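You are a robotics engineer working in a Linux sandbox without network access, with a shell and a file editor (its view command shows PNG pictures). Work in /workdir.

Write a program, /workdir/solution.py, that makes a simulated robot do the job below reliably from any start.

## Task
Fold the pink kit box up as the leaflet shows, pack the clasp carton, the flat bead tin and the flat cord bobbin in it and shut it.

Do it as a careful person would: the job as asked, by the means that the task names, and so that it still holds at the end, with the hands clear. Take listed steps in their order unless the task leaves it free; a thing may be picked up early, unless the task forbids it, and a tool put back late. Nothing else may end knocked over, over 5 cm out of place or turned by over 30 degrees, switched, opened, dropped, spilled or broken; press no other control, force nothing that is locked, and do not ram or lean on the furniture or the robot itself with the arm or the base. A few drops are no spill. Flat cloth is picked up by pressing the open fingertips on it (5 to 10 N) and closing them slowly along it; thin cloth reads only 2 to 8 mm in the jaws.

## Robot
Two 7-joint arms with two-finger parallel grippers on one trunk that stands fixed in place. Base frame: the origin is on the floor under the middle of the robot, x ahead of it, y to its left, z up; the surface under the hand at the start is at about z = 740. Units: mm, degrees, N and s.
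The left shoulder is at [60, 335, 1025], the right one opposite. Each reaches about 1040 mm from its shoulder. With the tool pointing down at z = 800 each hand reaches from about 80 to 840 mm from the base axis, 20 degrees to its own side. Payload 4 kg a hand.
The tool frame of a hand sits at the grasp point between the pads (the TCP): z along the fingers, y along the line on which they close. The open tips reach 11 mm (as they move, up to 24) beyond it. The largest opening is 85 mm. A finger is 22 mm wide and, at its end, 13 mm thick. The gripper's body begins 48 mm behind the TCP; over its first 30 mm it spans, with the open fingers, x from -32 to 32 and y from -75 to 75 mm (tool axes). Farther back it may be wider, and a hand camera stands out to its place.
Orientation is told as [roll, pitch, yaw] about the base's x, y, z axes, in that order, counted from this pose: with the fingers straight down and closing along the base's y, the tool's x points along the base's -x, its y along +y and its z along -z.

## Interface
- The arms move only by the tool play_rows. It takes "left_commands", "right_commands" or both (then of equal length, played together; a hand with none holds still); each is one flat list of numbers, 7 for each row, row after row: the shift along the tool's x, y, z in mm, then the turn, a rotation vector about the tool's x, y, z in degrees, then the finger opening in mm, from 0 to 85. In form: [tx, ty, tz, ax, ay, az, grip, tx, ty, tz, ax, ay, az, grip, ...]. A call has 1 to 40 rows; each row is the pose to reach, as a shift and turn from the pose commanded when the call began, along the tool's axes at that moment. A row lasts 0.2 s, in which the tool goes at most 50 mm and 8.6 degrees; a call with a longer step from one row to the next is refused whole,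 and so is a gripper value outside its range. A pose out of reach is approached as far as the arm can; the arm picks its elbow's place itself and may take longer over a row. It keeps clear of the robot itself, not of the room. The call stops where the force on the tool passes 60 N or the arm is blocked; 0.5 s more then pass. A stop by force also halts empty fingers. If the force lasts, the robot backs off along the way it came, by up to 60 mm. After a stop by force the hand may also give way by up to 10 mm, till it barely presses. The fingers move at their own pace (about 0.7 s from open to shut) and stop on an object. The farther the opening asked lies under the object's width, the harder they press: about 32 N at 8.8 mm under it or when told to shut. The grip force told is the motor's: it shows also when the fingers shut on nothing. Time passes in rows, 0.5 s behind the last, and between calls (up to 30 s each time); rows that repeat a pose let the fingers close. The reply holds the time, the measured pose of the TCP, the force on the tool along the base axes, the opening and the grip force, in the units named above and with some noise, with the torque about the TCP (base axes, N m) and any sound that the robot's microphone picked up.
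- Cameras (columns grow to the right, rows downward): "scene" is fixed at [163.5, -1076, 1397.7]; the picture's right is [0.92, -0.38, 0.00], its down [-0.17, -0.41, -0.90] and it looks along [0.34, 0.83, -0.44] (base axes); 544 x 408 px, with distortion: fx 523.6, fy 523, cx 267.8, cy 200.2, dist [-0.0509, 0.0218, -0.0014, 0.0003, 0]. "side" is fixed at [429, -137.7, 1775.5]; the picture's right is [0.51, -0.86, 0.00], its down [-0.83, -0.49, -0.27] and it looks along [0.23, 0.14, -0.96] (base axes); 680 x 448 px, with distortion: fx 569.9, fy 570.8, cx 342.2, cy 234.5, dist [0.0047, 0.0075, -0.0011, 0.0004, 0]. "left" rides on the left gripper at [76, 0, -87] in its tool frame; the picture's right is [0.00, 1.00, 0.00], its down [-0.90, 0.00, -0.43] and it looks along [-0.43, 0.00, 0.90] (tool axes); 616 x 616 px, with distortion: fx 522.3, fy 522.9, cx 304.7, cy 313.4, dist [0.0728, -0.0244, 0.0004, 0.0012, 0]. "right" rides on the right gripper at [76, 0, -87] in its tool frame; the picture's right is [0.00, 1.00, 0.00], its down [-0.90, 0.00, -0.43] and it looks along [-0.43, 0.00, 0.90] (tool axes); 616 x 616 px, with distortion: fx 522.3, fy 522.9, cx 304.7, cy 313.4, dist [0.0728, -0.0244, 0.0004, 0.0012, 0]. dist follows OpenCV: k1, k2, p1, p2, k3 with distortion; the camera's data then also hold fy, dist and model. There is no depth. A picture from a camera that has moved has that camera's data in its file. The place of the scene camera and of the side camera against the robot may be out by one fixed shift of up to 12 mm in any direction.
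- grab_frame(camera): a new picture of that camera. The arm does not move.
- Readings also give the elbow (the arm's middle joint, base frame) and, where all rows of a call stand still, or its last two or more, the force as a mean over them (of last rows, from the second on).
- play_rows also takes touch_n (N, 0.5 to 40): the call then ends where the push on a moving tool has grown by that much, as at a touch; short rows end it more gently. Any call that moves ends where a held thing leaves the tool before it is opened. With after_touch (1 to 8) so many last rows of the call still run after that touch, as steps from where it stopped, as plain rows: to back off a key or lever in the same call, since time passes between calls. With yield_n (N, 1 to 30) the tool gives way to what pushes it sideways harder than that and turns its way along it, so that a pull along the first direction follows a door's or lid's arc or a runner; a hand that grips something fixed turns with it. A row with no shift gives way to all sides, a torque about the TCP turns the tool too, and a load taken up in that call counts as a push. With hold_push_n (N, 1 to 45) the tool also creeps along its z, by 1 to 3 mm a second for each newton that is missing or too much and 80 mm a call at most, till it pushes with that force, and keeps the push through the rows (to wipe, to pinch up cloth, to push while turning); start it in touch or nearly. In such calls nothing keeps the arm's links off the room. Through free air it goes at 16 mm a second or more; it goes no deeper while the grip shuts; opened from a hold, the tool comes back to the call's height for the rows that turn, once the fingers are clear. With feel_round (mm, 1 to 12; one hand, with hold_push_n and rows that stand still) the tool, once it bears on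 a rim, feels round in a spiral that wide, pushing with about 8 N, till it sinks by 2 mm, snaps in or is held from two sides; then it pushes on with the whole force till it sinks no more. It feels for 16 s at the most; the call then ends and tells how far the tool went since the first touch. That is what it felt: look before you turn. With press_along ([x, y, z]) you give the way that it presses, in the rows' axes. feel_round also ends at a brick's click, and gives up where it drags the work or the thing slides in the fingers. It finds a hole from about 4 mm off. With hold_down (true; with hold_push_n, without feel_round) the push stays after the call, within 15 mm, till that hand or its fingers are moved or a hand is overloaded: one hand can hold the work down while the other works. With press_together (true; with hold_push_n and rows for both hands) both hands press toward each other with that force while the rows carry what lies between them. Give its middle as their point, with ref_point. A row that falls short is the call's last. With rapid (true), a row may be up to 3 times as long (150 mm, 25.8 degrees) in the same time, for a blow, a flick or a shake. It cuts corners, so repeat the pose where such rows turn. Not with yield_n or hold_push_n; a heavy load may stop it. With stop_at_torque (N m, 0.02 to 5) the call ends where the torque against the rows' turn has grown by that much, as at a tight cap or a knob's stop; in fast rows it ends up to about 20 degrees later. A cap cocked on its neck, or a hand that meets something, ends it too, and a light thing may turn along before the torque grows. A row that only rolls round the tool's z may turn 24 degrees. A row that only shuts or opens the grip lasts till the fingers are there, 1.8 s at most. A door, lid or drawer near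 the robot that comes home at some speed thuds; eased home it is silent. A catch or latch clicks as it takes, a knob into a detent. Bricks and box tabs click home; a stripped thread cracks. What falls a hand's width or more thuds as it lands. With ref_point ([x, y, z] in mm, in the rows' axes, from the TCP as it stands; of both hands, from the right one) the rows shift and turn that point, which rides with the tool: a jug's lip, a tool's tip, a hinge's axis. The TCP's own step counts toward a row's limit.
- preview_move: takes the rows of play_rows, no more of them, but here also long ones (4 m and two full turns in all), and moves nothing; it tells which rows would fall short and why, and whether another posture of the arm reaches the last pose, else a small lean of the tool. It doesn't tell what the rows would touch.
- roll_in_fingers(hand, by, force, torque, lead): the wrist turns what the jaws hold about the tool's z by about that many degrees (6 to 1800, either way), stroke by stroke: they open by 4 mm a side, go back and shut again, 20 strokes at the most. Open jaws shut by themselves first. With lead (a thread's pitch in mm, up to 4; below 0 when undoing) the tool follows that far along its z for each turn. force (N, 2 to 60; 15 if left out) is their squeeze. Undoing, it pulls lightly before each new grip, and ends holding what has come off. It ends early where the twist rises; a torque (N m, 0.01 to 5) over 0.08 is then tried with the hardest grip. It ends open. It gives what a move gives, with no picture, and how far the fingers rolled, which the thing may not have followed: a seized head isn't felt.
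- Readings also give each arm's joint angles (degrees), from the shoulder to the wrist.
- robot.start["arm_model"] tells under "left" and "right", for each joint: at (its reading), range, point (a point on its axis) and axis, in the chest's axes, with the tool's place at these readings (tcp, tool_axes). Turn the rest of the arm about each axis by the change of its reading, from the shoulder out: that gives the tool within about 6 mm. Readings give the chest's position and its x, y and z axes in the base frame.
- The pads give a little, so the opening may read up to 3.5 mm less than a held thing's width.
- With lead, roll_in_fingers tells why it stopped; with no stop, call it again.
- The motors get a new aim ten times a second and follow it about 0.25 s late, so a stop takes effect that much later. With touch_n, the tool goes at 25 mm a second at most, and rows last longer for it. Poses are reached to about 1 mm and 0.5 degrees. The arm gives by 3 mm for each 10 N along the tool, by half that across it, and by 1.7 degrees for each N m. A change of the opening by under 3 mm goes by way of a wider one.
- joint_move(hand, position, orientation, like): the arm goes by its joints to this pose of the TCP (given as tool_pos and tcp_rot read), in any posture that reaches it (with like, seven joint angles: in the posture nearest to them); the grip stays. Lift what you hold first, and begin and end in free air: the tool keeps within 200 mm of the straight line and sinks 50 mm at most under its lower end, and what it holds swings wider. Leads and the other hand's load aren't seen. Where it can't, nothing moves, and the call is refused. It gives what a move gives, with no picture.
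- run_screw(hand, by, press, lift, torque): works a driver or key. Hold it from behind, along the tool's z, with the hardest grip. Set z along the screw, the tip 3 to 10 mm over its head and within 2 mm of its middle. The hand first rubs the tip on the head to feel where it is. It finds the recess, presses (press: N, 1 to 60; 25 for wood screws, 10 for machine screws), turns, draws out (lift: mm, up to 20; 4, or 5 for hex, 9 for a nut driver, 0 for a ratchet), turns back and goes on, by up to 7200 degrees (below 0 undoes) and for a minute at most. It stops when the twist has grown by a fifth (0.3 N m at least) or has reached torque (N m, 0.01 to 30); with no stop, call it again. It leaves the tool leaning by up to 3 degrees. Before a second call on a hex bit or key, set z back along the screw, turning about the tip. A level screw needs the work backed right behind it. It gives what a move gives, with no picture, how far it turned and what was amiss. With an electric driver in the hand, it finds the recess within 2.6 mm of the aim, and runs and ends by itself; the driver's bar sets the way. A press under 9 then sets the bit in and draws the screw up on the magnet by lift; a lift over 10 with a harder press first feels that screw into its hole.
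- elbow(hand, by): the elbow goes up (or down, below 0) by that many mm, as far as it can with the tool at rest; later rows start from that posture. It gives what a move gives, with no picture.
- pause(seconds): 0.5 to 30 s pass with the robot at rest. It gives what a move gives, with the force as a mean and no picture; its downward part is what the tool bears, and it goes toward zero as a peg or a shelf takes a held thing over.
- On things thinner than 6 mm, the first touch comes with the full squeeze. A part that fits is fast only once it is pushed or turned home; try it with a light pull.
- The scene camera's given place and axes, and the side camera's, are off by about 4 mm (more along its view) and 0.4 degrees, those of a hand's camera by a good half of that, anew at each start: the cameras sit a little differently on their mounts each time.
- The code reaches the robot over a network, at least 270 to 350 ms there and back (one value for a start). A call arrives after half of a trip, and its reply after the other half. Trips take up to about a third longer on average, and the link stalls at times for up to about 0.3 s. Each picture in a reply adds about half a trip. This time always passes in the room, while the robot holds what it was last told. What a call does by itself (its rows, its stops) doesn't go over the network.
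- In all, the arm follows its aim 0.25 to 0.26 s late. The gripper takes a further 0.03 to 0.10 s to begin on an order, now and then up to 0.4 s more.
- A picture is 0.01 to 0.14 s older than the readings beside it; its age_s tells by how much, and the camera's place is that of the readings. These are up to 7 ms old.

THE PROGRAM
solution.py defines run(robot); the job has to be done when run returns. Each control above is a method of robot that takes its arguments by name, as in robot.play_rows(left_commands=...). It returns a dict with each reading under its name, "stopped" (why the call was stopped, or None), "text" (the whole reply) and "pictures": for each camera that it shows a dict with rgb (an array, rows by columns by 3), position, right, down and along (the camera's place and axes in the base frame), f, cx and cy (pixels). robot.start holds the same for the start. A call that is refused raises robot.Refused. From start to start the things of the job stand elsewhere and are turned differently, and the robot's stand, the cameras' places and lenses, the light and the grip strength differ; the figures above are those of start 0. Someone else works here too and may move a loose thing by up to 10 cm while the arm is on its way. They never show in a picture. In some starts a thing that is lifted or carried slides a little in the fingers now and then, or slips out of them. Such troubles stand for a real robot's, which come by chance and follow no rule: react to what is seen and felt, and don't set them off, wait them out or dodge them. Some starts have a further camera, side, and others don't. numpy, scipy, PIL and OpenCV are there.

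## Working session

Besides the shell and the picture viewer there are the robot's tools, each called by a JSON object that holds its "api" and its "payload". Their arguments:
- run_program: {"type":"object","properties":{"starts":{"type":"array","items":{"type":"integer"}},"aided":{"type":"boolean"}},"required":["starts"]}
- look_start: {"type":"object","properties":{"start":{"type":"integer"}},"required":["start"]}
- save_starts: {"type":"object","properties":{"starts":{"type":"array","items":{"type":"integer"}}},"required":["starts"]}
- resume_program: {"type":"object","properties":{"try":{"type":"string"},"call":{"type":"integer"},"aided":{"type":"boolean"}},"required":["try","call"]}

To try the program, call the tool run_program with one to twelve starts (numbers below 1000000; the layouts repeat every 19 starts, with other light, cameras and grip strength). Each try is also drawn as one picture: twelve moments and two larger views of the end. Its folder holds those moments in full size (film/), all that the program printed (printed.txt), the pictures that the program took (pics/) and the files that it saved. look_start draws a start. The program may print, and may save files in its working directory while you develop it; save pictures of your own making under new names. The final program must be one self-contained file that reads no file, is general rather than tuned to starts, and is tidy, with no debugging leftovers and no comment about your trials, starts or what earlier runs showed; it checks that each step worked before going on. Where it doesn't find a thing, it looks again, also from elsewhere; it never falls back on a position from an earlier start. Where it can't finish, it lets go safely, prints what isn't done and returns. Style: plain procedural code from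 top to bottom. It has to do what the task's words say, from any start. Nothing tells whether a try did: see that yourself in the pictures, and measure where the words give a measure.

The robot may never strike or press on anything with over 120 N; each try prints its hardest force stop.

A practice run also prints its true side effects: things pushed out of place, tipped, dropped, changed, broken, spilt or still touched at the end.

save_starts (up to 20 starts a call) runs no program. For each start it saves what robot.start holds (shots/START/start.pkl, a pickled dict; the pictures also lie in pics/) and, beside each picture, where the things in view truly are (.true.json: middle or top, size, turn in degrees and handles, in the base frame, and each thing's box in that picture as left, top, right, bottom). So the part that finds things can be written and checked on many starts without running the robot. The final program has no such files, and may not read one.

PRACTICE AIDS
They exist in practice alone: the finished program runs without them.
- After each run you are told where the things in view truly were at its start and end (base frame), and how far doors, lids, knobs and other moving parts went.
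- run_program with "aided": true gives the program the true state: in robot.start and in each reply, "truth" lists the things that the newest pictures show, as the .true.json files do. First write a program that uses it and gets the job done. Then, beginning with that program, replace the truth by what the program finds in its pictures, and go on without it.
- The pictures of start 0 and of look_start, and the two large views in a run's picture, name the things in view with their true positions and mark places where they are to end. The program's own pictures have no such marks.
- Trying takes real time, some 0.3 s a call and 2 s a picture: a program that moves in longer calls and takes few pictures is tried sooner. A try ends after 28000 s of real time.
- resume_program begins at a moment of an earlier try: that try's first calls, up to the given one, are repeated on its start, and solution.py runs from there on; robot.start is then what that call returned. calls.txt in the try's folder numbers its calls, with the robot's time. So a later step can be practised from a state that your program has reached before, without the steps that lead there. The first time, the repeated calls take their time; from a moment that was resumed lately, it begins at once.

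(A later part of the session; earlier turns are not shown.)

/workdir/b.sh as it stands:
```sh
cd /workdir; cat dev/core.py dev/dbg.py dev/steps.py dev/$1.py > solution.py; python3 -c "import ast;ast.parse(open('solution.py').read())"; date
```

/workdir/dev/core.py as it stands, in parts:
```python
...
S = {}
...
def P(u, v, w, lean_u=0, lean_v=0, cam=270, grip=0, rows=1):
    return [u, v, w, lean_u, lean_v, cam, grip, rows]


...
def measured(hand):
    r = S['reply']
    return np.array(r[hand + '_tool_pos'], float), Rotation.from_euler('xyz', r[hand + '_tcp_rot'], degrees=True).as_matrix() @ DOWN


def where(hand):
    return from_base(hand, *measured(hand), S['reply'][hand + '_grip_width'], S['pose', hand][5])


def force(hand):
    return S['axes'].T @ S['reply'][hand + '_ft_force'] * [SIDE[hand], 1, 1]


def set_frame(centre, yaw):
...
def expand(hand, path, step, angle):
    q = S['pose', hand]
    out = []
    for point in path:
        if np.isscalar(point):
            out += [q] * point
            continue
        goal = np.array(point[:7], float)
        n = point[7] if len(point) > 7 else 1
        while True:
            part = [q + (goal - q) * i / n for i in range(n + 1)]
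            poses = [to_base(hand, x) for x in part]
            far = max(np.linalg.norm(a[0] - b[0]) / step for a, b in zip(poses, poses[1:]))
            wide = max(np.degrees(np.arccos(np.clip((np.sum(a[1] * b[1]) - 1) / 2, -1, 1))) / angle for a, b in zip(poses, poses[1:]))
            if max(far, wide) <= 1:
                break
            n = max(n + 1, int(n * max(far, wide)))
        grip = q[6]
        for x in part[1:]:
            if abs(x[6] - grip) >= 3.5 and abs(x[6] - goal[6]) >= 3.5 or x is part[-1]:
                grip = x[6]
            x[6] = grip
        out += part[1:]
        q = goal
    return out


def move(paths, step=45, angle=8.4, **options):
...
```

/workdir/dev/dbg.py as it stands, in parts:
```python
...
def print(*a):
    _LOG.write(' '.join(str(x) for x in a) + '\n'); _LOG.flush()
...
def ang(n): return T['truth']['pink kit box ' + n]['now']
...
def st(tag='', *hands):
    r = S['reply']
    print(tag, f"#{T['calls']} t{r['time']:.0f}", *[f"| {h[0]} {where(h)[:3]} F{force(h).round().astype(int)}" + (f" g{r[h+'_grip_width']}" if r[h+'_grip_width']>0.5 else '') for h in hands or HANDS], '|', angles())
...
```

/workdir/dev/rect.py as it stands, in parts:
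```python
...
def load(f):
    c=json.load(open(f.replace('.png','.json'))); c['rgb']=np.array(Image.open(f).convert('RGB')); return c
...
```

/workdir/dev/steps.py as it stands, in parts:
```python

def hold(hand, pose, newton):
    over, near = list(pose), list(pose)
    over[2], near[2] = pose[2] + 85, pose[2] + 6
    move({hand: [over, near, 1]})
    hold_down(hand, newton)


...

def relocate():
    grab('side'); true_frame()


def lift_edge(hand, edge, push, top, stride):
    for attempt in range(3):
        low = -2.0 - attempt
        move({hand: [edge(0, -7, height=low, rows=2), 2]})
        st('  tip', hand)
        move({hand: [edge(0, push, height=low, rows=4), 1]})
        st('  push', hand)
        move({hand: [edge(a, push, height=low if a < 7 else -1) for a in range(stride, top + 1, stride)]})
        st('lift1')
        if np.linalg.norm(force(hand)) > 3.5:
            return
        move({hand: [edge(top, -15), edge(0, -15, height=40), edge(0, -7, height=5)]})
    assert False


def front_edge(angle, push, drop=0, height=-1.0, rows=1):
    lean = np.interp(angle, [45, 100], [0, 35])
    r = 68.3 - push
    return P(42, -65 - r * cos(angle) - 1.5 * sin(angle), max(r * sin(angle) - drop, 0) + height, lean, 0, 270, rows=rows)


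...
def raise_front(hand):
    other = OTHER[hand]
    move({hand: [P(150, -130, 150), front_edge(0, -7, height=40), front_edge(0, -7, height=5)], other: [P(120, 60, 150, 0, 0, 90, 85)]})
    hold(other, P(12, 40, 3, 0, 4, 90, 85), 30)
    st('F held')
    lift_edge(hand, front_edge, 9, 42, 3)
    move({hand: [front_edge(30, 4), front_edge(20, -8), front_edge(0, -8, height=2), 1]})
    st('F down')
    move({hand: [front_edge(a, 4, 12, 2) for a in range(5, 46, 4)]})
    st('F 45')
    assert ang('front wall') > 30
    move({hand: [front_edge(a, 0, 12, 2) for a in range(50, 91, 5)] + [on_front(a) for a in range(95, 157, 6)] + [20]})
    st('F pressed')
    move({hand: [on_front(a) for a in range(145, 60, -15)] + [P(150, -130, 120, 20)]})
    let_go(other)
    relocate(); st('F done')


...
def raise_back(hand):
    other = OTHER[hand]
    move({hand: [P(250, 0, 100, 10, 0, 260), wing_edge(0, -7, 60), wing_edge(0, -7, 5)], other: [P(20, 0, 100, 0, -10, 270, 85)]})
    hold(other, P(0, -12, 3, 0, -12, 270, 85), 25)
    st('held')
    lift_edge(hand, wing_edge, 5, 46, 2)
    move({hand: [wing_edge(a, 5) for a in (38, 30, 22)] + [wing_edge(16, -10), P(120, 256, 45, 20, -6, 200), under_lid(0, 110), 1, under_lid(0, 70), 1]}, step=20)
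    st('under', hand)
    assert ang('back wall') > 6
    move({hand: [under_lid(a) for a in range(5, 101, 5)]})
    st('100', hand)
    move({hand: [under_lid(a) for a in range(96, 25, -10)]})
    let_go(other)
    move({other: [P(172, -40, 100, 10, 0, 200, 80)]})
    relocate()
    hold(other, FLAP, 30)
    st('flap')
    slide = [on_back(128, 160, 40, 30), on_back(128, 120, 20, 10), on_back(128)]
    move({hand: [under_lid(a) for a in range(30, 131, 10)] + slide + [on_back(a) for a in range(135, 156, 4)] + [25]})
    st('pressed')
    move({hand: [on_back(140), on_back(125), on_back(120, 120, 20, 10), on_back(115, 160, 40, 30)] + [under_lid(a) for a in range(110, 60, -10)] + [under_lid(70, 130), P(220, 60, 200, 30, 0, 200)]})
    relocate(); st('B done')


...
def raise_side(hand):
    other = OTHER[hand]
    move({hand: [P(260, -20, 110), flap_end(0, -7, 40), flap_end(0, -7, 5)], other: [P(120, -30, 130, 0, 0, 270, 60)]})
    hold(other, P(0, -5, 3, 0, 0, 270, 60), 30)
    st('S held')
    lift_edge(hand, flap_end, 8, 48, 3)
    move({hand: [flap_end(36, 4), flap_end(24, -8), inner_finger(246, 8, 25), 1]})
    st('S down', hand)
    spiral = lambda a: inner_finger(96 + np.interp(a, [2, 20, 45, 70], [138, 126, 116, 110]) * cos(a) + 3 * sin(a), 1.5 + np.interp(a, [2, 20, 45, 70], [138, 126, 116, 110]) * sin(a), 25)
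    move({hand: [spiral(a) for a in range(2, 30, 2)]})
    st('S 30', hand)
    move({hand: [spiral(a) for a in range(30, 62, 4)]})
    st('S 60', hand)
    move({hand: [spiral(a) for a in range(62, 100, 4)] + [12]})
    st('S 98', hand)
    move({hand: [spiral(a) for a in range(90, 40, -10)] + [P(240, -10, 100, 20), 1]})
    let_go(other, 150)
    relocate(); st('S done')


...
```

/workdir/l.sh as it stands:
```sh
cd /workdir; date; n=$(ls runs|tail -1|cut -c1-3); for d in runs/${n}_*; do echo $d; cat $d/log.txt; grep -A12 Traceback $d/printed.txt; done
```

{"api": "run_program", "payload": {"starts": [18,16], "aided": true}}

```text
start 18: the program crashed; ended at 37 s after 16 calls; force stops 1, the hardest at 60 N; side effects: kit mailer is still touched; picture: runs/028_start18/film.png
truly, at the start (base frame, mm): pink kit box middle [464.0, -50.0, 741.0], turned -88.0 degrees; clasp carton middle [706.0, -337.0, 748.0], turned 125.0 degrees; pink kit box inside top [468.0, -49.0, 743.0], turned -88.0 degrees; flat bead tin middle [619.0, -238.0, 748.0], turned -6.0 degrees; flat cord bobbin middle [652.0, 243.0, 748.0], turned 74.0 degrees; pink kit box left inner wall middle [455.0, 153.0, 741.0], turned to 0.0 degrees (shut 90.0, open 0.0); pink kit box left wall top middle [457.0, 116.0, 741.0], turned to 0.0 degrees (shut 90.0, open 0.0); pink kit box left outer wall middle [458.0, 78.0, 741.0], turned to -0.0 degrees (shut 90.0, open 0.0); pink kit box left back ear middle [546.0, 68.0, 741.0], turned to 0.0 degrees (shut 90.0, open 0.0); pink kit box left lid wing middle [634.0, 65.0, 741.0], turned to 0.0 degrees (shut 90.0, open 0.0); pink kit box left front ear middle [372.0, 60.0, 741.0], turned to -0.0 degrees (shut 90.0, open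 0.0); pink kit box right inner wall middle [472.0, -253.0, 741.0], turned to 0.0 degrees (shut 90.0, open 0.0); pink kit box right wall top middle [471.0, -215.0, 741.0], turned to 0.0 degrees (shut 90.0, open 0.0); pink kit box right outer wall middle [469.0, -178.0, 741.0], turned to -0.0 degrees (shut 90.0, open 0.0); pink kit box back wall middle [552.0, -46.0, 741.0], turned to -0.0 degrees (shut 90.0, open 0.0); pink kit box right front ear middle [381.0, -167.0, 741.0], turned to -0.0 degrees (shut 90.0, open 0.0)
truly, at the end (base frame, mm): pink kit box middle [473.0, -47.0, 741.0], turned -89.0 degrees; clasp carton middle [706.0, -337.0, 748.0], turned 125.0 degrees; pink kit box inside top [477.0, -47.0, 743.0], turned -89.0 degrees; flat bead tin middle [619.0, -238.0, 748.0], turned -6.0 degrees; flat cord bobbin middle [652.0, 243.0, 748.0], turned 74.0 degrees; pink kit box back wall middle [562.0, -46.0, 741.0], turned to 0.0 degrees (shut 90.0, open 0.0); pink kit box front wall middle [385.0, -49.0, 742.0], turned to 1.0 degrees (shut 90.0, open 0.0); pink kit box left front ear middle [384.0, 65.0, 742.0], turned to 0.0 degrees (shut 90.0, open 0.0); pink kit box right back ear middle [562.0, -160.0, 742.0], turned to 0.0 degrees (shut 90.0, open 0.0); pink kit box right outer wall middle [475.0, -175.0, 742.0], turned to 0.0 degrees (shut 90.0, open 0.0); pink kit box left back ear middle [559.0, 68.0, 742.0], turned to 0.3 degrees (shut 90.0, open 0.0); pink kit box lid middle [649.0, -45.0, 742.0], turned to 0.0 degrees (shut 90.0, open 0.0); pink kit box left outer wall middle [471.0, 81.0, 742.0], turned to 0.0 degrees (shut 90.0, open 0.0); pink kit box right wall top middle [476.0, -213.0, 742.0], turned to -0.0 degrees (shut 90.0, open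 0.0); pink kit box right front ear middle [388.0, -163.0, 742.0], turned to -0.0 degrees (shut 90.0, open 0.0); pink kit box right lid wing middle [650.0, -152.0, 742.0], turned to 0.0 degrees (shut 90.0, open 0.0)
truly, parts that move: pink kit box left inner wall turns from 90 (shut) to 0 (open) degrees: 0 at the start, 0 to 0 on the way, 0 at the end; pink kit box left wall top turns from 90 (shut) to 0 (open) degrees: 0 at the start, 0 to 0 on the way, 0 at the end; pink kit box left outer wall turns from 90 (shut) to 0 (open) degrees: -0 at the start, -0 to 0.2 on the way, 0 at the end; pink kit box left back ear turns from 90 (shut) to 0 (open) degrees: 0 at the start, 0 to 0.3 on the way, 0.3 at the end; pink kit box left lid wing turns from 90 (shut) to 0 (open) degrees: 0 at the start, 0 to 0 on the way, 0 at the end; pink kit box left front ear turns from 90 (shut) to 0 (open) degrees: -0 at the start, -0 to -0 on the way, 0 at the end; pink kit box right inner wall turns from 90 (shut) to 0 (open) degrees: 0 at the start, 0 to 0 on the way, 0 at the end; pink kit box right wall top turns from 90 (shut) to 0 (open) degrees: 0 at the start, 0 to 0 on the way, -0 at the end
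Traceback (most recent call last):
  File "solution.py", line 438, in run
    raise_front('left')
    ~~~~~~~~~~~^^^^^^^^
  File "solution.py", line 237, in raise_front
    lift_edge(hand, front_edge, 9, 42, 3)
    ~~~~~~~~~^^^^^^^^^^^^^^^^^^^^^^^^^^^^
  File "solution.py", line 219, in lift_edge
    assert False
           ^^^^^
AssertionError

start 16: the program crashed; ended at 22 s after 9 calls; force stops 0; side effects: kit mailer is still touched; kit mailer front is still touched; picture: runs/028_start16/film.png
truly, at the start (base frame, mm): pink kit box middle [500.0, -37.0, 741.0], turned -99.0 degrees; clasp carton middle [594.0, -298.0, 748.0], turned 12.0 degrees; pink kit box inside top [504.0, -38.0, 743.0], turned -99.0 degrees; flat bead tin middle [768.0, -211.0, 748.0], turned 147.0 degrees; flat cord bobbin middle [697.0, 232.0, 748.0], turned -42.0 degrees; pink kit box left inner wall middle [531.0, 164.0, 741.0], turned to 0.0 degrees (shut 90.0, open 0.0); pink kit box left wall top middle [525.0, 127.0, 741.0], turned to 0.0 degrees (shut 90.0, open 0.0); pink kit box left outer wall middle [519.0, 89.0, 741.0], turned to -0.0 degrees (shut 90.0, open 0.0); pink kit box left front ear middle [431.0, 89.0, 741.0], turned to -0.0 degrees (shut 90.0, open 0.0); pink kit box left back ear middle [603.0, 62.0, 741.0], turned to 0.0 degrees (shut 90.0, open 0.0); pink kit box right wall top middle [475.0, -201.0, 741.0], turned to 0.0 degrees (shut 90.0, open 0.0); pink kit box right front ear middle [397.0, -137.0, 741.0], turned to -0.0 degrees (shut 90.0, open 0.0); pink kit box right outer wall middle [480.0, -164.0, 741.0], turned to -0.0 degrees (shut 90.0, open 0.0); pink kit box right inner wall middle [469.0, -238.0, 741.0],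 turned to 0.0 degrees (shut 90.0, open 0.0); pink kit box left lid wing middle [689.0, 43.0, 741.0], turned to 0.0 degrees (shut 90.0, open 0.0); pink kit box right back ear middle [569.0, -163.0, 741.0], turned to 0.0 degrees (shut 90.0, open 0.0)
truly, at the end (base frame, mm): pink kit box middle [507.0, -36.0, 742.0], turned -100.0 degrees; clasp carton middle [594.0, -298.0, 748.0], turned 12.0 degrees; pink kit box inside top [511.0, -37.0, 743.0], turned -100.0 degrees; flat bead tin middle [768.0, -211.0, 748.0], turned 147.0 degrees; flat cord bobbin middle [697.0, 232.0, 748.0], turned -42.0 degrees; pink kit box back wall middle [595.0, -51.0, 742.0], turned to 0.2 degrees (shut 90.0, open 0.0); pink kit box front wall middle [424.0, -22.0, 758.0], turned to 28.7 degrees (shut 90.0, open 0.0); pink kit box left front ear middle [444.0, 90.0, 757.0], turned to 0.0 degrees (shut 90.0, open 0.0); pink kit box right back ear middle [574.0, -163.0, 742.0], turned to 0.1 degrees (shut 90.0, open 0.0); pink kit box right outer wall middle [486.0, -162.0, 742.0], turned to 0.6 degrees (shut 90.0, open 0.0); pink kit box left back ear middle [612.0, 62.0, 742.0], turned to 0.0 degrees (shut 90.0, open 0.0); pink kit box lid middle [680.0, -65.0, 742.0], turned to -0.0 degrees (shut 90.0, open 0.0); pink kit box left outer wall middle [528.0, 90.0, 742.0], turned to 0.3 degrees (shut 90.0, open 0.0); pink kit box right wall top middle [479.0, -199.0, 742.0], turned to -0.0 degrees (shut 90.0, open 0.0); pink kit box right lid wing middle [662.0, -171.0, 742.0], turned to 0.0 degrees (shut 90.0, open 0.0); pink kit box left lid wing middle [698.0, 41.0, 742.0], turned to -0.0 degrees (shut 90.0, open 0.0)
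truly, parts that move: pink kit box left inner wall turns from 90 (shut) to 0 (open) degrees: 0 at the start, 0 to 0 on the way, 0 at the end; pink kit box left wall top turns from 90 (shut) to 0 (open) degrees: 0 at the start, 0 to 0 on the way, 0 at the end; pink kit box left outer wall turns from 90 (shut) to 0 (open) degrees: -0 at the start, -0 to 0.4 on the way, 0.3 at the end; pink kit box left front ear turns from 90 (shut) to 0 (open) degrees: -0 at the start, -0 to -0 on the way, 0 at the end; pink kit box left back ear turns from 90 (shut) to 0 (open) degrees: 0 at the start, 0 to 0 on the way, 0 at the end; pink kit box right wall top turns from 90 (shut) to 0 (open) degrees: 0 at the start, 0 to 0 on the way, -0 at the end; pink kit box right front ear turns from 90 (shut) to 0 (open) degrees: -0 at the start, -0 to -0 on the way, -0 at the end; pink kit box right outer wall turns from 90 (shut) to 0 (open) degrees: -0 at the start, -0 to 0.6 on the way, 0.6 at the end
Traceback (most recent call last):
  File "solution.py", line 438, in run
    raise_front('left')
    ~~~~~~~~~~~^^^^^^^^
  File "solution.py", line 242, in raise_front
    assert ang('front wall') > 30
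           ^^^^^^^^^^^^^^^^^^^^^^
AssertionError
```

```bash
sh /workdir/l.sh
```

```text
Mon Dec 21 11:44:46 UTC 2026
runs/028_start16
F held #4 t10 | l [  40.5 -140.5    5.2] F[-1 -1  1] | r [10.7 40.5  2.6] F[ 6 -7 29] g85.4 |  box [0 0 2] 0 t0
  tip #5 t12 | l [  41.3 -140.4   -0. ] F[ 1 -1  3] |  box [0 1 2] 0 t0
  push #6 t14 | l [  41.6 -131.2    0.1] F[  3 -11   9] |  box [-1  3  2] 0 t0
lift1 #7 t18 | l [  43.6 -117.    37.3] F[  2 -10   1] | r [ 9.5 46.6  2.3] F[ 3  0 28] g86.1 | fw=31 box [-2  7  2] -1 t1
F down #8 t19 | l [  41.6 -141.5    3.2] F[ 0  0 -1] | r [ 9.5 46.6  2.3] F[ 3  0 28] g86.1 | fw=10 box [-2  7  2] -1 t0
F 45 #9 t22 | l [  42.1 -117.4   35.7] F[  0 -11   2] | r [ 9.4 46.7  2.3] F[ 2  1 28] g86.1 | fw=29 box [-2  7  2] -1 t0
Traceback (most recent call last):
  File "solution.py", line 438, in run
    raise_front('left')
    ~~~~~~~~~~~^^^^^^^^
  File "solution.py", line 242, in raise_front
    assert ang('front wall') > 30
           ^^^^^^^^^^^^^^^^^^^^^^
AssertionError
runs/028_start18
F held #4 t10 | l [  42.6 -140.     2.9] F[0 1 0] | r [11.1 39.7  2.5] F[  5 -10  29] g85.6 |  box [0 0 2] 0 t0
  tip #5 t12 | l [  42.5 -140.1    0. ] F[2 0 4] |  box [-1  0  2] 0 t0
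    !! stopped in row 5 (right hand): the force on the tool passed its limit at 60 N (the readings are from after the stop); the commanded pose is now the measured one
  push #6 t14 | l [  42.5 -130.6    0.1] F[0 0 1] |  box [-2  4  2] 0 t0
lift1 #7 t17 | l [  41.7 -110.    38.7] F[-1 -1 -1] | r [ 9.9 43.7  3. ] F[-1  1  3] g85.3 |  box [-2  8  1] 0 t0
  tip #9 t21 | l [  42.4 -139.9    0. ] F[ 3 -1 10] |  box [-2  8  1] 0 t0
  push #10 t23 | l [  40.  -126.1   -0.2] F[ 0 -5  7] |  box [-2  8  1] 0 t0
lift1 #11 t26 | l [  41.9 -109.4   38.8] F[-1  0  0] | r [ 9.8 43.7  3. ] F[-1  1  3] g85.3 |  box [-2  9  1] -1 t0
  tip #13 t29 | l [  42.1 -138.9    0. ] F[3 0 8] |  box [-2  9  1] -1 t0
  push #14 t31 | l [  39.9 -126.9   -0.1] F[ 1 -6 12] |  box [-2  9  1] -1 t0
lift1 #15 t35 | l [  41.7 -109.8   38.6] F[ 0 -1 -1] | r [ 9.8 43.7  3. ] F[0 2 4] g85.3 |  box [-3  9  1] -1 t0
Traceback (most recent call last):
  File "solution.py", line 438, in run
    raise_front('left')
    ~~~~~~~~~~~^^^^^^^^
  File "solution.py", line 237, in raise_front
    lift_edge(hand, front_edge, 9, 42, 3)
    ~~~~~~~~~^^^^^^^^^^^^^^^^^^^^^^^^^^^^
  File "solution.py", line 219, in lift_edge
    assert False
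```

```bash
cd /workdir; python3 - <<'E'
s=open('dev/steps.py').read()
a=s.index("def hold(");b=s.index("def relocate")
s=s[:a]+'''def hold(hand, pose, newton, pull=(0, 0)):
    q = np.array(pose, float)
    move({hand: [shifted(q, w=85), shifted(q, w=8), shifted(q, w=2), 1]})
    q[:3] += [0.05 * newton, -0.1 * newton, -0.33 * newton]
    for _ in range(4):
        move({hand: [q, 2]}, step=6)
        error = force(hand) - [-pull[0], -pull[1], newton]
        print('    hold', force(hand))
        if np.abs(error).max() < 2.5:
            break
        q[:3] += error / [2.2, 2.2, 3.0]
    S['grip point'] = hand, measured(hand)[0]


def shifted(pose, u=0, v=0, w=0):
    return [pose[0] + u, pose[1] + v, pose[2] + w, *pose[3:7], 1]


def follow_holder():
    hand, before = S['grip point']
    now = measured(hand)[0]
    S['grip point'] = hand, now
    set_frame(S['origin'] + now - before, S['yaw'])


def let_go(hand, height=95):
    q = S['pose', hand].copy()
    q[:3] = where(hand)[:3]
    move({hand: [[*q, 2], shifted(q, w=12), shifted(q, w=30), shifted(q, w=height)]})


'''+s[b:]
s=s.replace("hold(other, P(12, 40, 3, 0, 4, 90, 85), 30)","hold(other, P(12, 40, 3, 0, 4, 90, 85), 32, (0, -5))")
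s=s.replace("hold(other, P(0, -5, 3, 0, 0, 270, 60), 30)","hold(other, P(0, -5, 3, 0, 0, 270, 60), 32, (-5, 0))")
s=s.replace("hold(other, P(0, -12, 3, 0, -12, 270, 85), 25)","hold(other, P(0, -12, 3, 0, -12, 270, 85), 28, (0, 3))")
s=s.replace("""    move({hand: [front_edge(30, 4), front_edge(20, -8), front_edge(0, -8, height=2), 1]})
    st('F down')
    move({hand: [front_edge(a, 4, 12, 2) for a in range(5, 46, 4)]})
""","""    follow_holder()
    move({hand: [front_edge(30, 4), front_edge(20, -8), front_edge(0, -8, height=1), 1]})
    st('F down')
    move({hand: [front_edge(11, 6, 12, 1, 3)] + [front_edge(a, 6, 12, 1) for a in range(14, 46, 3)]})
""")
s=s.replace("assert ang('front wall') > 30","assert ang('front wall') > 25")
s=s.replace("[front_edge(a, 0, 12, 2) for a in range(50, 91, 5)]","[front_edge(a, 3, 12, 1) for a in range(50, 91, 5)]")
s=s.replace("low = -2.0 - attempt","low = -1.5 - attempt")
open('dev/steps.py','w').write(s)
E
sh b.sh e8
```

```text
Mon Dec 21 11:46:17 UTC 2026
```

{"api": "run_program", "payload": {"starts": [18,16], "aided": true}}

```text
start 18: the program crashed; ended at 8 s after 3 calls; force stops 0; side effects: none; picture: runs/029_start18/film.png
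truly, at the start (base frame, mm): pink kit box middle [464.0, -50.0, 741.0], turned -88.0 degrees; clasp carton middle [706.0, -337.0, 748.0], turned 125.0 degrees; pink kit box inside top [468.0, -49.0, 743.0], turned -88.0 degrees; flat bead tin middle [619.0, -238.0, 748.0], turned -6.0 degrees; flat cord bobbin middle [652.0, 243.0, 748.0], turned 74.0 degrees; pink kit box left inner wall middle [455.0, 153.0, 741.0], turned to 0.0 degrees (shut 90.0, open 0.0); pink kit box left wall top middle [457.0, 116.0, 741.0], turned to 0.0 degrees (shut 90.0, open 0.0); pink kit box left outer wall middle [458.0, 78.0, 741.0], turned to -0.0 degrees (shut 90.0, open 0.0); pink kit box left back ear middle [546.0, 68.0, 741.0], turned to 0.0 degrees (shut 90.0, open 0.0); pink kit box left lid wing middle [634.0, 65.0, 741.0], turned to 0.0 degrees (shut 90.0, open 0.0); pink kit box left front ear middle [372.0, 60.0, 741.0], turned to -0.0 degrees (shut 90.0, open 0.0); pink kit box right inner wall middle [472.0, -253.0, 741.0], turned to 0.0 degrees (shut 90.0, open 0.0); pink kit box right wall top middle [471.0, -215.0, 741.0], turned to 0.0 degrees (shut 90.0, open 0.0); pink kit box right outer wall middle [469.0, -178.0, 741.0], turned to -0.0 degrees (shut 90.0, open 0.0); pink kit box back wall middle [552.0, -46.0, 741.0], turned to -0.0 degrees (shut 90.0, open 0.0); pink kit box right front ear middle [381.0, -167.0, 741.0], turned to -0.0 degrees (shut 90.0, open 0.0)
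truly, at the end (base frame, mm): pink kit box middle [464.0, -50.0, 741.0], turned -88.0 degrees; clasp carton middle [706.0, -337.0, 748.0], turned 125.0 degrees; pink kit box inside top [468.0, -49.0, 743.0], turned -88.0 degrees; flat bead tin middle [619.0, -238.0, 748.0], turned -6.0 degrees; flat cord bobbin middle [652.0, 243.0, 748.0], turned 74.0 degrees; pink kit box back wall middle [552.0, -46.0, 741.0], turned to -0.0 degrees (shut 90.0, open 0.0); pink kit box front wall middle [376.0, -53.0, 741.0], turned to 0.0 degrees (shut 90.0, open 0.0); pink kit box left front ear middle [372.0, 60.0, 741.0], turned to -0.0 degrees (shut 90.0, open 0.0); pink kit box right back ear middle [555.0, -160.0, 741.0], turned to 0.0 degrees (shut 90.0, open 0.0); pink kit box right outer wall middle [469.0, -178.0, 741.0], turned to -0.0 degrees (shut 90.0, open 0.0); pink kit box left back ear middle [546.0, 68.0, 741.0], turned to 0.0 degrees (shut 90.0, open 0.0); pink kit box lid middle [639.0, -42.0, 741.0], turned to -0.0 degrees (shut 90.0, open 0.0); pink kit box left outer wall middle [458.0, 78.0, 741.0], turned to -0.0 degrees (shut 90.0, open 0.0); pink kit box right wall top middle [471.0, -215.0, 741.0], turned to 0.0 degrees (shut 90.0, open 0.0); pink kit box right front ear middle [381.0, -167.0, 741.0], turned to -0.0 degrees (shut 90.0, open 0.0); pink kit box right lid wing middle [643.0, -150.0, 741.0], turned to 0.0 degrees (shut 90.0, open 0.0)
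truly, parts that move: pink kit box left inner wall turns from 90 (shut) to 0 (open) degrees: 0 at the start, 0 to 0 on the way, 0 at the end; pink kit box left wall top turns from 90 (shut) to 0 (open) degrees: 0 at the start, 0 to 0 on the way, 0 at the end; pink kit box left outer wall turns from 90 (shut) to 0 (open) degrees: -0 at the start, -0 to -0 on the way, -0 at the end; pink kit box left back ear turns from 90 (shut) to 0 (open) degrees: 0 at the start, 0 to 0 on the way, 0 at the end; pink kit box left lid wing turns from 90 (shut) to 0 (open) degrees: 0 at the start, 0 to 0 on the way, 0 at the end; pink kit box left front ear turns from 90 (shut) to 0 (open) degrees: -0 at the start, -0 to -0 on the way, -0 at the end; pink kit box right inner wall turns from 90 (shut) to 0 (open) degrees: 0 at the start, 0 to 0 on the way, 0 at the end; pink kit box right wall top turns from 90 (shut) to 0 (open) degrees: 0 at the start, 0 to 0 on the way, 0 at the end
Traceback (most recent call last):
  File "solution.py", line 459, in run
    raise_front('left')
    ~~~~~~~~~~~^^^^^^^^
  File "solution.py", line 255, in raise_front
    hold(other, P(12, 40, 3, 0, 4, 90, 85), 32, (0, -5))
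    ~~~~^^^^^^^^^^^^^^^^^^^^^^^^^^^^^^^^^^^^^^^^^^^^^^^^
  File "solution.py", line 197, in hold
    move({hand: [q, 2]}, step=6)
    ~~~~^^^^^^^^^^^^^^^^^^^^^^^^
  File "solution.py", line 111, in move
    rows = {hand: expand(hand, path, step, angle) for hand, path in paths.items()}
                  ~~~~~~^^^^^^^^^^^^^^^^^^^^^^^^^
  File "solution.py", line 93, in expand
    part = [q + (goal - q) * i / n for i in range(n + 1)]
                                            ~~~~~^^^^^^^
TypeError: 'numpy.float64' object cannot be interpreted as an integer

start 16: the program crashed; ended at 8 s after 3 calls; force stops 0; side effects: none; picture: runs/029_start16/film.png
truly, at the start (base frame, mm): pink kit box middle [500.0, -37.0, 741.0], turned -99.0 degrees; clasp carton middle [594.0, -298.0, 748.0], turned 12.0 degrees; pink kit box inside top [504.0, -38.0, 743.0], turned -99.0 degrees; flat bead tin middle [768.0, -211.0, 748.0], turned 147.0 degrees; flat cord bobbin middle [697.0, 232.0, 748.0], turned -42.0 degrees; pink kit box left inner wall middle [531.0, 164.0, 741.0], turned to 0.0 degrees (shut 90.0, open 0.0); pink kit box left wall top middle [525.0, 127.0, 741.0], turned to 0.0 degrees (shut 90.0, open 0.0); pink kit box left outer wall middle [519.0, 89.0, 741.0], turned to -0.0 degrees (shut 90.0, open 0.0); pink kit box left front ear middle [431.0, 89.0, 741.0], turned to -0.0 degrees (shut 90.0, open 0.0); pink kit box left back ear middle [603.0, 62.0, 741.0], turned to 0.0 degrees (shut 90.0, open 0.0); pink kit box right wall top middle [475.0, -201.0, 741.0], turned to 0.0 degrees (shut 90.0, open 0.0); pink kit box right front ear middle [397.0, -137.0, 741.0], turned to -0.0 degrees (shut 90.0, open 0.0); pink kit box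 right outer wall middle [480.0, -164.0, 741.0], turned to -0.0 degrees (shut 90.0, open 0.0); pink kit box right inner wall middle [469.0, -238.0, 741.0], turned to 0.0 degrees (shut 90.0, open 0.0); pink kit box left lid wing middle [689.0, 43.0, 741.0], turned to 0.0 degrees (shut 90.0, open 0.0); pink kit box right back ear middle [569.0, -163.0, 741.0], turned to 0.0 degrees (shut 90.0, open 0.0)
truly, at the end (base frame, mm): pink kit box middle [500.0, -37.0, 741.0], turned -99.0 degrees; clasp carton middle [594.0, -298.0, 748.0], turned 12.0 degrees; pink kit box inside top [504.0, -38.0, 743.0], turned -99.0 degrees; flat bead tin middle [768.0, -211.0, 748.0], turned 147.0 degrees; flat cord bobbin middle [697.0, 232.0, 748.0], turned -42.0 degrees; pink kit box back wall middle [588.0, -51.0, 741.0], turned to -0.0 degrees (shut 90.0, open 0.0); pink kit box front wall middle [413.0, -24.0, 741.0], turned to 0.0 degrees (shut 90.0, open 0.0); pink kit box left front ear middle [431.0, 89.0, 741.0], turned to -0.0 degrees (shut 90.0, open 0.0); pink kit box right back ear middle [569.0, -163.0, 741.0], turned to 0.0 degrees (shut 90.0, open 0.0); pink kit box right outer wall middle [480.0, -164.0, 741.0], turned to -0.0 degrees (shut 90.0, open 0.0); pink kit box left back ear middle [603.0, 62.0, 741.0], turned to 0.0 degrees (shut 90.0, open 0.0); pink kit box lid middle [673.0, -64.0, 741.0], turned to -0.0 degrees (shut 90.0, open 0.0); pink kit box left outer wall middle [519.0, 89.0, 741.0], turned to -0.0 degrees (shut 90.0, open 0.0); pink kit box right wall top middle [475.0, -201.0, 741.0], turned to 0.0 degrees (shut 90.0, open 0.0); pink kit box right front ear middle [397.0, -137.0, 741.0], turned to -0.0 degrees (shut 90.0, open 0.0); pink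 kit box right lid wing middle [657.0, -170.0, 741.0], turned to 0.0 degrees (shut 90.0, open 0.0)
truly, parts that move: pink kit box left inner wall turns from 90 (shut) to 0 (open) degrees: 0 at the start, 0 to 0 on the way, 0 at the end; pink kit box left wall top turns from 90 (shut) to 0 (open) degrees: 0 at the start, 0 to 0 on the way, 0 at the end; pink kit box left outer wall turns from 90 (shut) to 0 (open) degrees: -0 at the start, -0 to -0 on the way, -0 at the end; pink kit box left front ear turns from 90 (shut) to 0 (open) degrees: -0 at the start, -0 to -0 on the way, -0 at the end; pink kit box left back ear turns from 90 (shut) to 0 (open) degrees: 0 at the start, 0 to 0 on the way, 0 at the end; pink kit box right wall top turns from 90 (shut) to 0 (open) degrees: 0 at the start, 0 to 0 on the way, 0 at the end; pink kit box right front ear turns from 90 (shut) to 0 (open) degrees: -0 at the start, -0 to -0 on the way, -0 at the end; pink kit box right outer wall turns from 90 (shut) to 0 (open) degrees: -0 at the start, -0 to -0 on the way, -0 at the end
Traceback (most recent call last):
  File "solution.py", line 459, in run
    raise_front('left')
    ~~~~~~~~~~~^^^^^^^^
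  File "solution.py", line 255, in raise_front
    hold(other, P(12, 40, 3, 0, 4, 90, 85), 32, (0, -5))
    ~~~~^^^^^^^^^^^^^^^^^^^^^^^^^^^^^^^^^^^^^^^^^^^^^^^^
  File "solution.py", line 197, in hold
    move({hand: [q, 2]}, step=6)
    ~~~~^^^^^^^^^^^^^^^^^^^^^^^^
  File "solution.py", line 111, in move
    rows = {hand: expand(hand, path, step, angle) for hand, path in paths.items()}
                  ~~~~~~^^^^^^^^^^^^^^^^^^^^^^^^^
  File "solution.py", line 93, in expand
    part = [q + (goal - q) * i / n for i in range(n + 1)]
                                            ~~~~~^^^^^^^
TypeError: 'numpy.float64' object cannot be interpreted as an integer
```

```bash
sh /workdir/l.sh
```

```text
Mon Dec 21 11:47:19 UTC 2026
runs/029_start16
Traceback (most recent call last):
  File "solution.py", line 459, in run
    raise_front('left')
    ~~~~~~~~~~~^^^^^^^^
  File "solution.py", line 255, in raise_front
    hold(other, P(12, 40, 3, 0, 4, 90, 85), 32, (0, -5))
    ~~~~^^^^^^^^^^^^^^^^^^^^^^^^^^^^^^^^^^^^^^^^^^^^^^^^
  File "solution.py", line 197, in hold
    move({hand: [q, 2]}, step=6)
runs/029_start18
Traceback (most recent call last):
  File "solution.py", line 459, in run
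    raise_front('left')
    ~~~~~~~~~~~^^^^^^^^
  File "solution.py", line 255, in raise_front
    hold(other, P(12, 40, 3, 0, 4, 90, 85), 32, (0, -5))
    ~~~~^^^^^^^^^^^^^^^^^^^^^^^^^^^^^^^^^^^^^^^^^^^^^^^^
  File "solution.py", line 197, in hold
    move({hand: [q, 2]}, step=6)
```

```bash
cd /workdir; sed -i 's/n = point\[7\] if len(point) > 7 else 1/n = int(point[7]) if len(point) > 7 else 1/' dev/core.py
cat > dev/mock.py <<'E'
"""dry run: python3 -O dev/mock.py START  (ideal kinematics, checks row limits and wrist reach)"""
import sys, pickle, json, runpy, os, numpy as np
from scipy.spatial.transform import Rotation as Rt
k=sys.argv[1] if len(sys.argv)>1 else '18'
st=pickle.load(open(f'/workdir/shots/{k}/start.pkl','rb'))
import glob
truth=json.load(open(glob.glob(f'/workdir/shots/{k}/**/*side.true.json',recursive=True)[0]))['things']
D=np.diag([-1.,1,-1])
class Robot:
    class Refused(Exception): pass
    def __init__(s):
        s.start=dict(st,truth=truth); s.r=dict(s.start,stopped=None,text='',time=0.); s.n=0
        s.p={h:(np.array(st[h+'_tool_pos']),Rt.from_euler('xyz',st[h+'_tcp_rot'],degrees=True).as_matrix()@D) for h in('left','right')}
    def play_rows(s,**kw):
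        s.n+=1; far=0
        for h in s.p:
            if h+'_commands' in kw:
                rows=np.array(kw[h+'_commands']).reshape(-1,7); p,R=s.p[h]; last=(p,R)
                if not(0<len(rows)<=40 and rows[:,6].min()>=0 and rows[:,6].max()<=85): raise Exception('rows')
                for r in rows:
                    q=(p+R@r[:3],R@Rt.from_rotvec(r[3:6],degrees=True).as_matrix())
                    if np.linalg.norm(q[0]-last[0])>50 or np.degrees(Rt.from_matrix(q[1]@last[1].T).magnitude())>8.6: raise Exception('step')
                    last=q; far=max(far,np.linalg.norm(q[0]-310*q[1][:,2]-[60,335 if h=='left' else -335,1025]))
                s.p[h]=last; s.r[h+'_tool_pos']=list(last[0]); s.r[h+'_tcp_rot']=list(Rt.from_matrix(last[1]@D).as_euler('xyz',degrees=True)); s.r[h+'_grip_width']=rows[-1,6]
                s.r[h+'_ft_force']=[0,0,30.]
        if far>730: print('call',s.n,'wrist',round(far),sys._getframe(2).f_code.co_name,sys._getframe(2).f_lineno)
        s.r['time']+=len(rows)*.2+.85
        return dict(s.r)
    def grab_frame(s,camera): return dict(s.r)
    def pause(s,seconds): s.r['time']+=seconds; return dict(s.r)
os.chdir('/tmp'); r=Robot(); runpy.run_path('/workdir/solution.py')['run'](r); print('ok',r.n,'calls',round(r.r['time']),'s')
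E
cat > b.sh <<'E'
cd /workdir; cat dev/core.py dev/dbg.py dev/steps.py dev/$1.py > solution.py; python3 -O dev/mock.py ${2:-18} 2>&1 | tail -12; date
E
cat > l.sh <<'E'
cd /workdir; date; n=$(ls runs|tail -1|cut -c1-3); for d in runs/${n}_*; do echo $d; cat $d/log.txt | grep -v "${1:-zzzz}"; done
E
sh b.sh e8
```

```text
ok 152 calls 430 s
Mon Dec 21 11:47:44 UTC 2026
```

{"api": "run_program", "payload": {"starts": [18,16], "aided": true}}

```text
start 18: the program crashed; ended at 253 s after 93 calls; force stops 0; side effects: kit mailer is still touched; picture: runs/030_start18/film.png
truly, at the start (base frame, mm): pink kit box middle [464.0, -50.0, 741.0], turned -88.0 degrees; clasp carton middle [706.0, -337.0, 748.0], turned 125.0 degrees; pink kit box inside top [468.0, -49.0, 743.0], turned -88.0 degrees; flat bead tin middle [619.0, -238.0, 748.0], turned -6.0 degrees; flat cord bobbin middle [652.0, 243.0, 748.0], turned 74.0 degrees; pink kit box left inner wall middle [455.0, 153.0, 741.0], turned to 0.0 degrees (shut 90.0, open 0.0); pink kit box left wall top middle [457.0, 116.0, 741.0], turned to 0.0 degrees (shut 90.0, open 0.0); pink kit box left outer wall middle [458.0, 78.0, 741.0], turned to -0.0 degrees (shut 90.0, open 0.0); pink kit box left back ear middle [546.0, 68.0, 741.0], turned to 0.0 degrees (shut 90.0, open 0.0); pink kit box left lid wing middle [634.0, 65.0, 741.0], turned to 0.0 degrees (shut 90.0, open 0.0); pink kit box left front ear middle [372.0, 60.0, 741.0], turned to -0.0 degrees (shut 90.0, open 0.0); pink kit box right inner wall middle [472.0, -253.0, 741.0], turned to 0.0 degrees (shut 90.0, open 0.0); pink kit box right wall top middle [471.0, -215.0, 741.0], turned to 0.0 degrees (shut 90.0, open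 0.0); pink kit box right outer wall middle [469.0, -178.0, 741.0], turned to -0.0 degrees (shut 90.0, open 0.0); pink kit box back wall middle [552.0, -46.0, 741.0], turned to -0.0 degrees (shut 90.0, open 0.0); pink kit box right front ear middle [381.0, -167.0, 741.0], turned to -0.0 degrees (shut 90.0, open 0.0)
truly, at the end (base frame, mm): pink kit box middle [465.0, -49.0, 741.0], turned -88.0 degrees; clasp carton middle [706.0, -337.0, 748.0], turned 125.0 degrees; pink kit box inside top [469.0, -48.0, 743.0], turned -88.0 degrees; flat bead tin middle [619.0, -238.0, 748.0], turned -6.0 degrees; flat cord bobbin middle [652.0, 243.0, 748.0], turned 74.0 degrees; pink kit box front wall middle [407.0, -51.0, 775.0], turned to 83.9 degrees (shut 90.0, open 0.0); pink kit box right inner wall middle [472.0, -252.0, 742.0], turned to 0.3 degrees (shut 90.0, open 0.0); pink kit box back wall middle [522.0, -46.0, 776.0], turned to 84.2 degrees (shut 90.0, open 0.0); pink kit box right wall top middle [471.0, -214.0, 742.0], turned to -0.3 degrees (shut 90.0, open 0.0); pink kit box right front ear middle [434.0, -139.0, 777.0], turned to 91.0 degrees (shut 90.0, open 0.0); pink kit box left front ear middle [428.0, 40.0, 777.0], turned to 90.2 degrees (shut 90.0, open 0.0); pink kit box right back ear middle [501.0, -137.0, 777.0], turned to 90.2 degrees (shut 90.0, open 0.0); pink kit box left back ear middle [495.0, 43.0, 777.0], turned to 89.9 degrees (shut 90.0, open 0.0); pink kit box lid middle [532.0, -46.0, 862.0], turned to -0.9 degrees (shut 90.0, open 0.0); pink kit box right outer wall middle [469.0, -176.0, 742.0], turned to 0.0 degrees (shut 90.0, open 0.0); pink kit box left outer wall middle [460.0, 79.0, 742.0], turned to 0.1 degrees (shut 90.0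, open 0.0)
truly, parts that move: pink kit box left inner wall turns from 90 (shut) to 0 (open) degrees: 0 at the start, -0.1 to 1.2 on the way, 0.5 at the end; pink kit box left wall top turns from 90 (shut) to 0 (open) degrees: 0 at the start, -1 to 0 on the way, -0.4 at the end; pink kit box left outer wall turns from 90 (shut) to 0 (open) degrees: -0 at the start, -1 to 0.3 on the way, 0.1 at the end; pink kit box left back ear turns from 90 (shut) to 0 (open) degrees: 0 at the start, -23.1 to 161.3 on the way, 89.9 at the end; pink kit box left lid wing turns from 90 (shut) to 0 (open) degrees: 0 at the start, 0 to 8.2 on the way, 1.1 at the end; pink kit box left front ear turns from 90 (shut) to 0 (open) degrees: -0 at the start, -29.3 to 160.9 on the way, 90.2 at the end; pink kit box right inner wall turns from 90 (shut) to 0 (open) degrees: 0 at the start, 0 to 1.2 on the way, 0.3 at the end; pink kit box right wall top turns from 90 (shut) to 0 (open) degrees: 0 at the start, -1.1 to 0 on the way, -0.3 at the end
Traceback (most recent call last):
  File "solution.py", line 474, in run
    raise_side('right')
    ~~~~~~~~~~^^^^^^^^^
  File "solution.py", line 344, in raise_side
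    lift_edge(hand, flap_end, 8, 48, 3)
    ~~~~~~~~~^^^^^^^^^^^^^^^^^^^^^^^^^^
  File "solution.py", line 239, in lift_edge
    assert False
           ^^^^^
AssertionError

start 16: the program crashed; ended at 76 s after 33 calls; force stops 0; side effects: kit mailer is still touched; picture: runs/030_start16/film.png
truly, at the start (base frame, mm): pink kit box middle [500.0, -37.0, 741.0], turned -99.0 degrees; clasp carton middle [594.0, -298.0, 748.0], turned 12.0 degrees; pink kit box inside top [504.0, -38.0, 743.0], turned -99.0 degrees; flat bead tin middle [768.0, -211.0, 748.0], turned 147.0 degrees; flat cord bobbin middle [697.0, 232.0, 748.0], turned -42.0 degrees; pink kit box left inner wall middle [531.0, 164.0, 741.0], turned to 0.0 degrees (shut 90.0, open 0.0); pink kit box left wall top middle [525.0, 127.0, 741.0], turned to 0.0 degrees (shut 90.0, open 0.0); pink kit box left outer wall middle [519.0, 89.0, 741.0], turned to -0.0 degrees (shut 90.0, open 0.0); pink kit box left front ear middle [431.0, 89.0, 741.0], turned to -0.0 degrees (shut 90.0, open 0.0); pink kit box left back ear middle [603.0, 62.0, 741.0], turned to 0.0 degrees (shut 90.0, open 0.0); pink kit box right wall top middle [475.0, -201.0, 741.0], turned to 0.0 degrees (shut 90.0, open 0.0); pink kit box right front ear middle [397.0, -137.0, 741.0], turned to -0.0 degrees (shut 90.0, open 0.0); pink kit box right outer wall middle [480.0, -164.0, 741.0], turned to -0.0 degrees (shut 90.0, open 0.0); pink kit box right inner wall middle [469.0, -238.0, 741.0], turned to 0.0 degrees (shut 90.0, open 0.0); pink kit box left lid wing middle [689.0, 43.0, 741.0], turned to 0.0 degrees (shut 90.0, open 0.0); pink kit box right back ear middle [569.0, -163.0, 741.0], turned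 to 0.0 degrees (shut 90.0, open 0.0)
truly, at the end (base frame, mm): pink kit box middle [502.0, -37.0, 741.0], turned -100.0 degrees; clasp carton middle [594.0, -298.0, 748.0], turned 12.0 degrees; pink kit box inside top [506.0, -37.0, 743.0], turned -100.0 degrees; flat bead tin middle [768.0, -211.0, 748.0], turned 147.0 degrees; flat cord bobbin middle [697.0, 232.0, 748.0], turned -42.0 degrees; pink kit box front wall middle [445.0, -27.0, 775.0], turned to 83.9 degrees (shut 90.0, open 0.0); pink kit box back wall middle [589.0, -51.0, 742.0], turned to 0.0 degrees (shut 90.0, open 0.0); pink kit box right front ear middle [422.0, -138.0, 774.0], turned to -11.7 degrees (shut 90.0, open 0.0); pink kit box left front ear middle [460.0, 86.0, 774.0], turned to -11.7 degrees (shut 90.0, open 0.0); pink kit box right outer wall middle [481.0, -163.0, 742.0], turned to 0.1 degrees (shut 90.0, open 0.0); pink kit box left lid wing middle [693.0, 40.0, 742.0], turned to -0.0 degrees (shut 90.0, open 0.0); pink kit box left outer wall middle [523.0, 90.0, 742.0], turned to 0.0 degrees (shut 90.0, open 0.0); pink kit box right back ear middle [569.0, -164.0, 742.0], turned to 0.1 degrees (shut 90.0, open 0.0); pink kit box left back ear middle [607.0, 61.0, 742.0], turned to 0.0 degrees (shut 90.0, open 0.0); pink kit box lid middle [675.0, -66.0, 742.0], turned to -0.0 degrees (shut 90.0, open 0.0); pink kit box right wall top middle [474.0, -200.0, 742.0], turned to -0.0 degrees (shut 90.0, open 0.0)
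truly, parts that move: pink kit box left inner wall turns from 90 (shut) to 0 (open) degrees: 0 at the start, 0 to 0 on the way, -0 at the end; pink kit box left wall top turns from 90 (shut) to 0 (open) degrees: 0 at the start, 0 to 0 on the way, -0 at the end; pink kit box left outer wall turns from 90 (shut) to 0 (open) degrees: -0 at the start, -0 to 0.1 on the way, 0 at the end; pink kit box left front ear turns from 90 (shut) to 0 (open) degrees: -0 at the start, -27.9 to -0 on the way, -11.7 at the end; pink kit box left back ear turns from 90 (shut) to 0 (open) degrees: 0 at the start, 0 to 0 on the way, 0 at the end; pink kit box right wall top turns from 90 (shut) to 0 (open) degrees: 0 at the start, 0 to 0 on the way, -0 at the end; pink kit box right front ear turns from 90 (shut) to 0 (open) degrees: -0 at the start, -27.9 to -0 on the way, -11.7 at the end; pink kit box right outer wall turns from 90 (shut) to 0 (open) degrees: -0 at the start, -0 to 0.2 on the way, 0.1 at the end
Traceback (most recent call last):
  File "solution.py", line 460, in run
    raise_back('left')
    ~~~~~~~~~~^^^^^^^^
  File "solution.py", line 294, in raise_back
    lift_edge(hand, wing_edge, 5, 46, 2)
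    ~~~~~~~~~^^^^^^^^^^^^^^^^^^^^^^^^^^^
  File "solution.py", line 239, in lift_edge
    assert False
           ^^^^^
AssertionError
```

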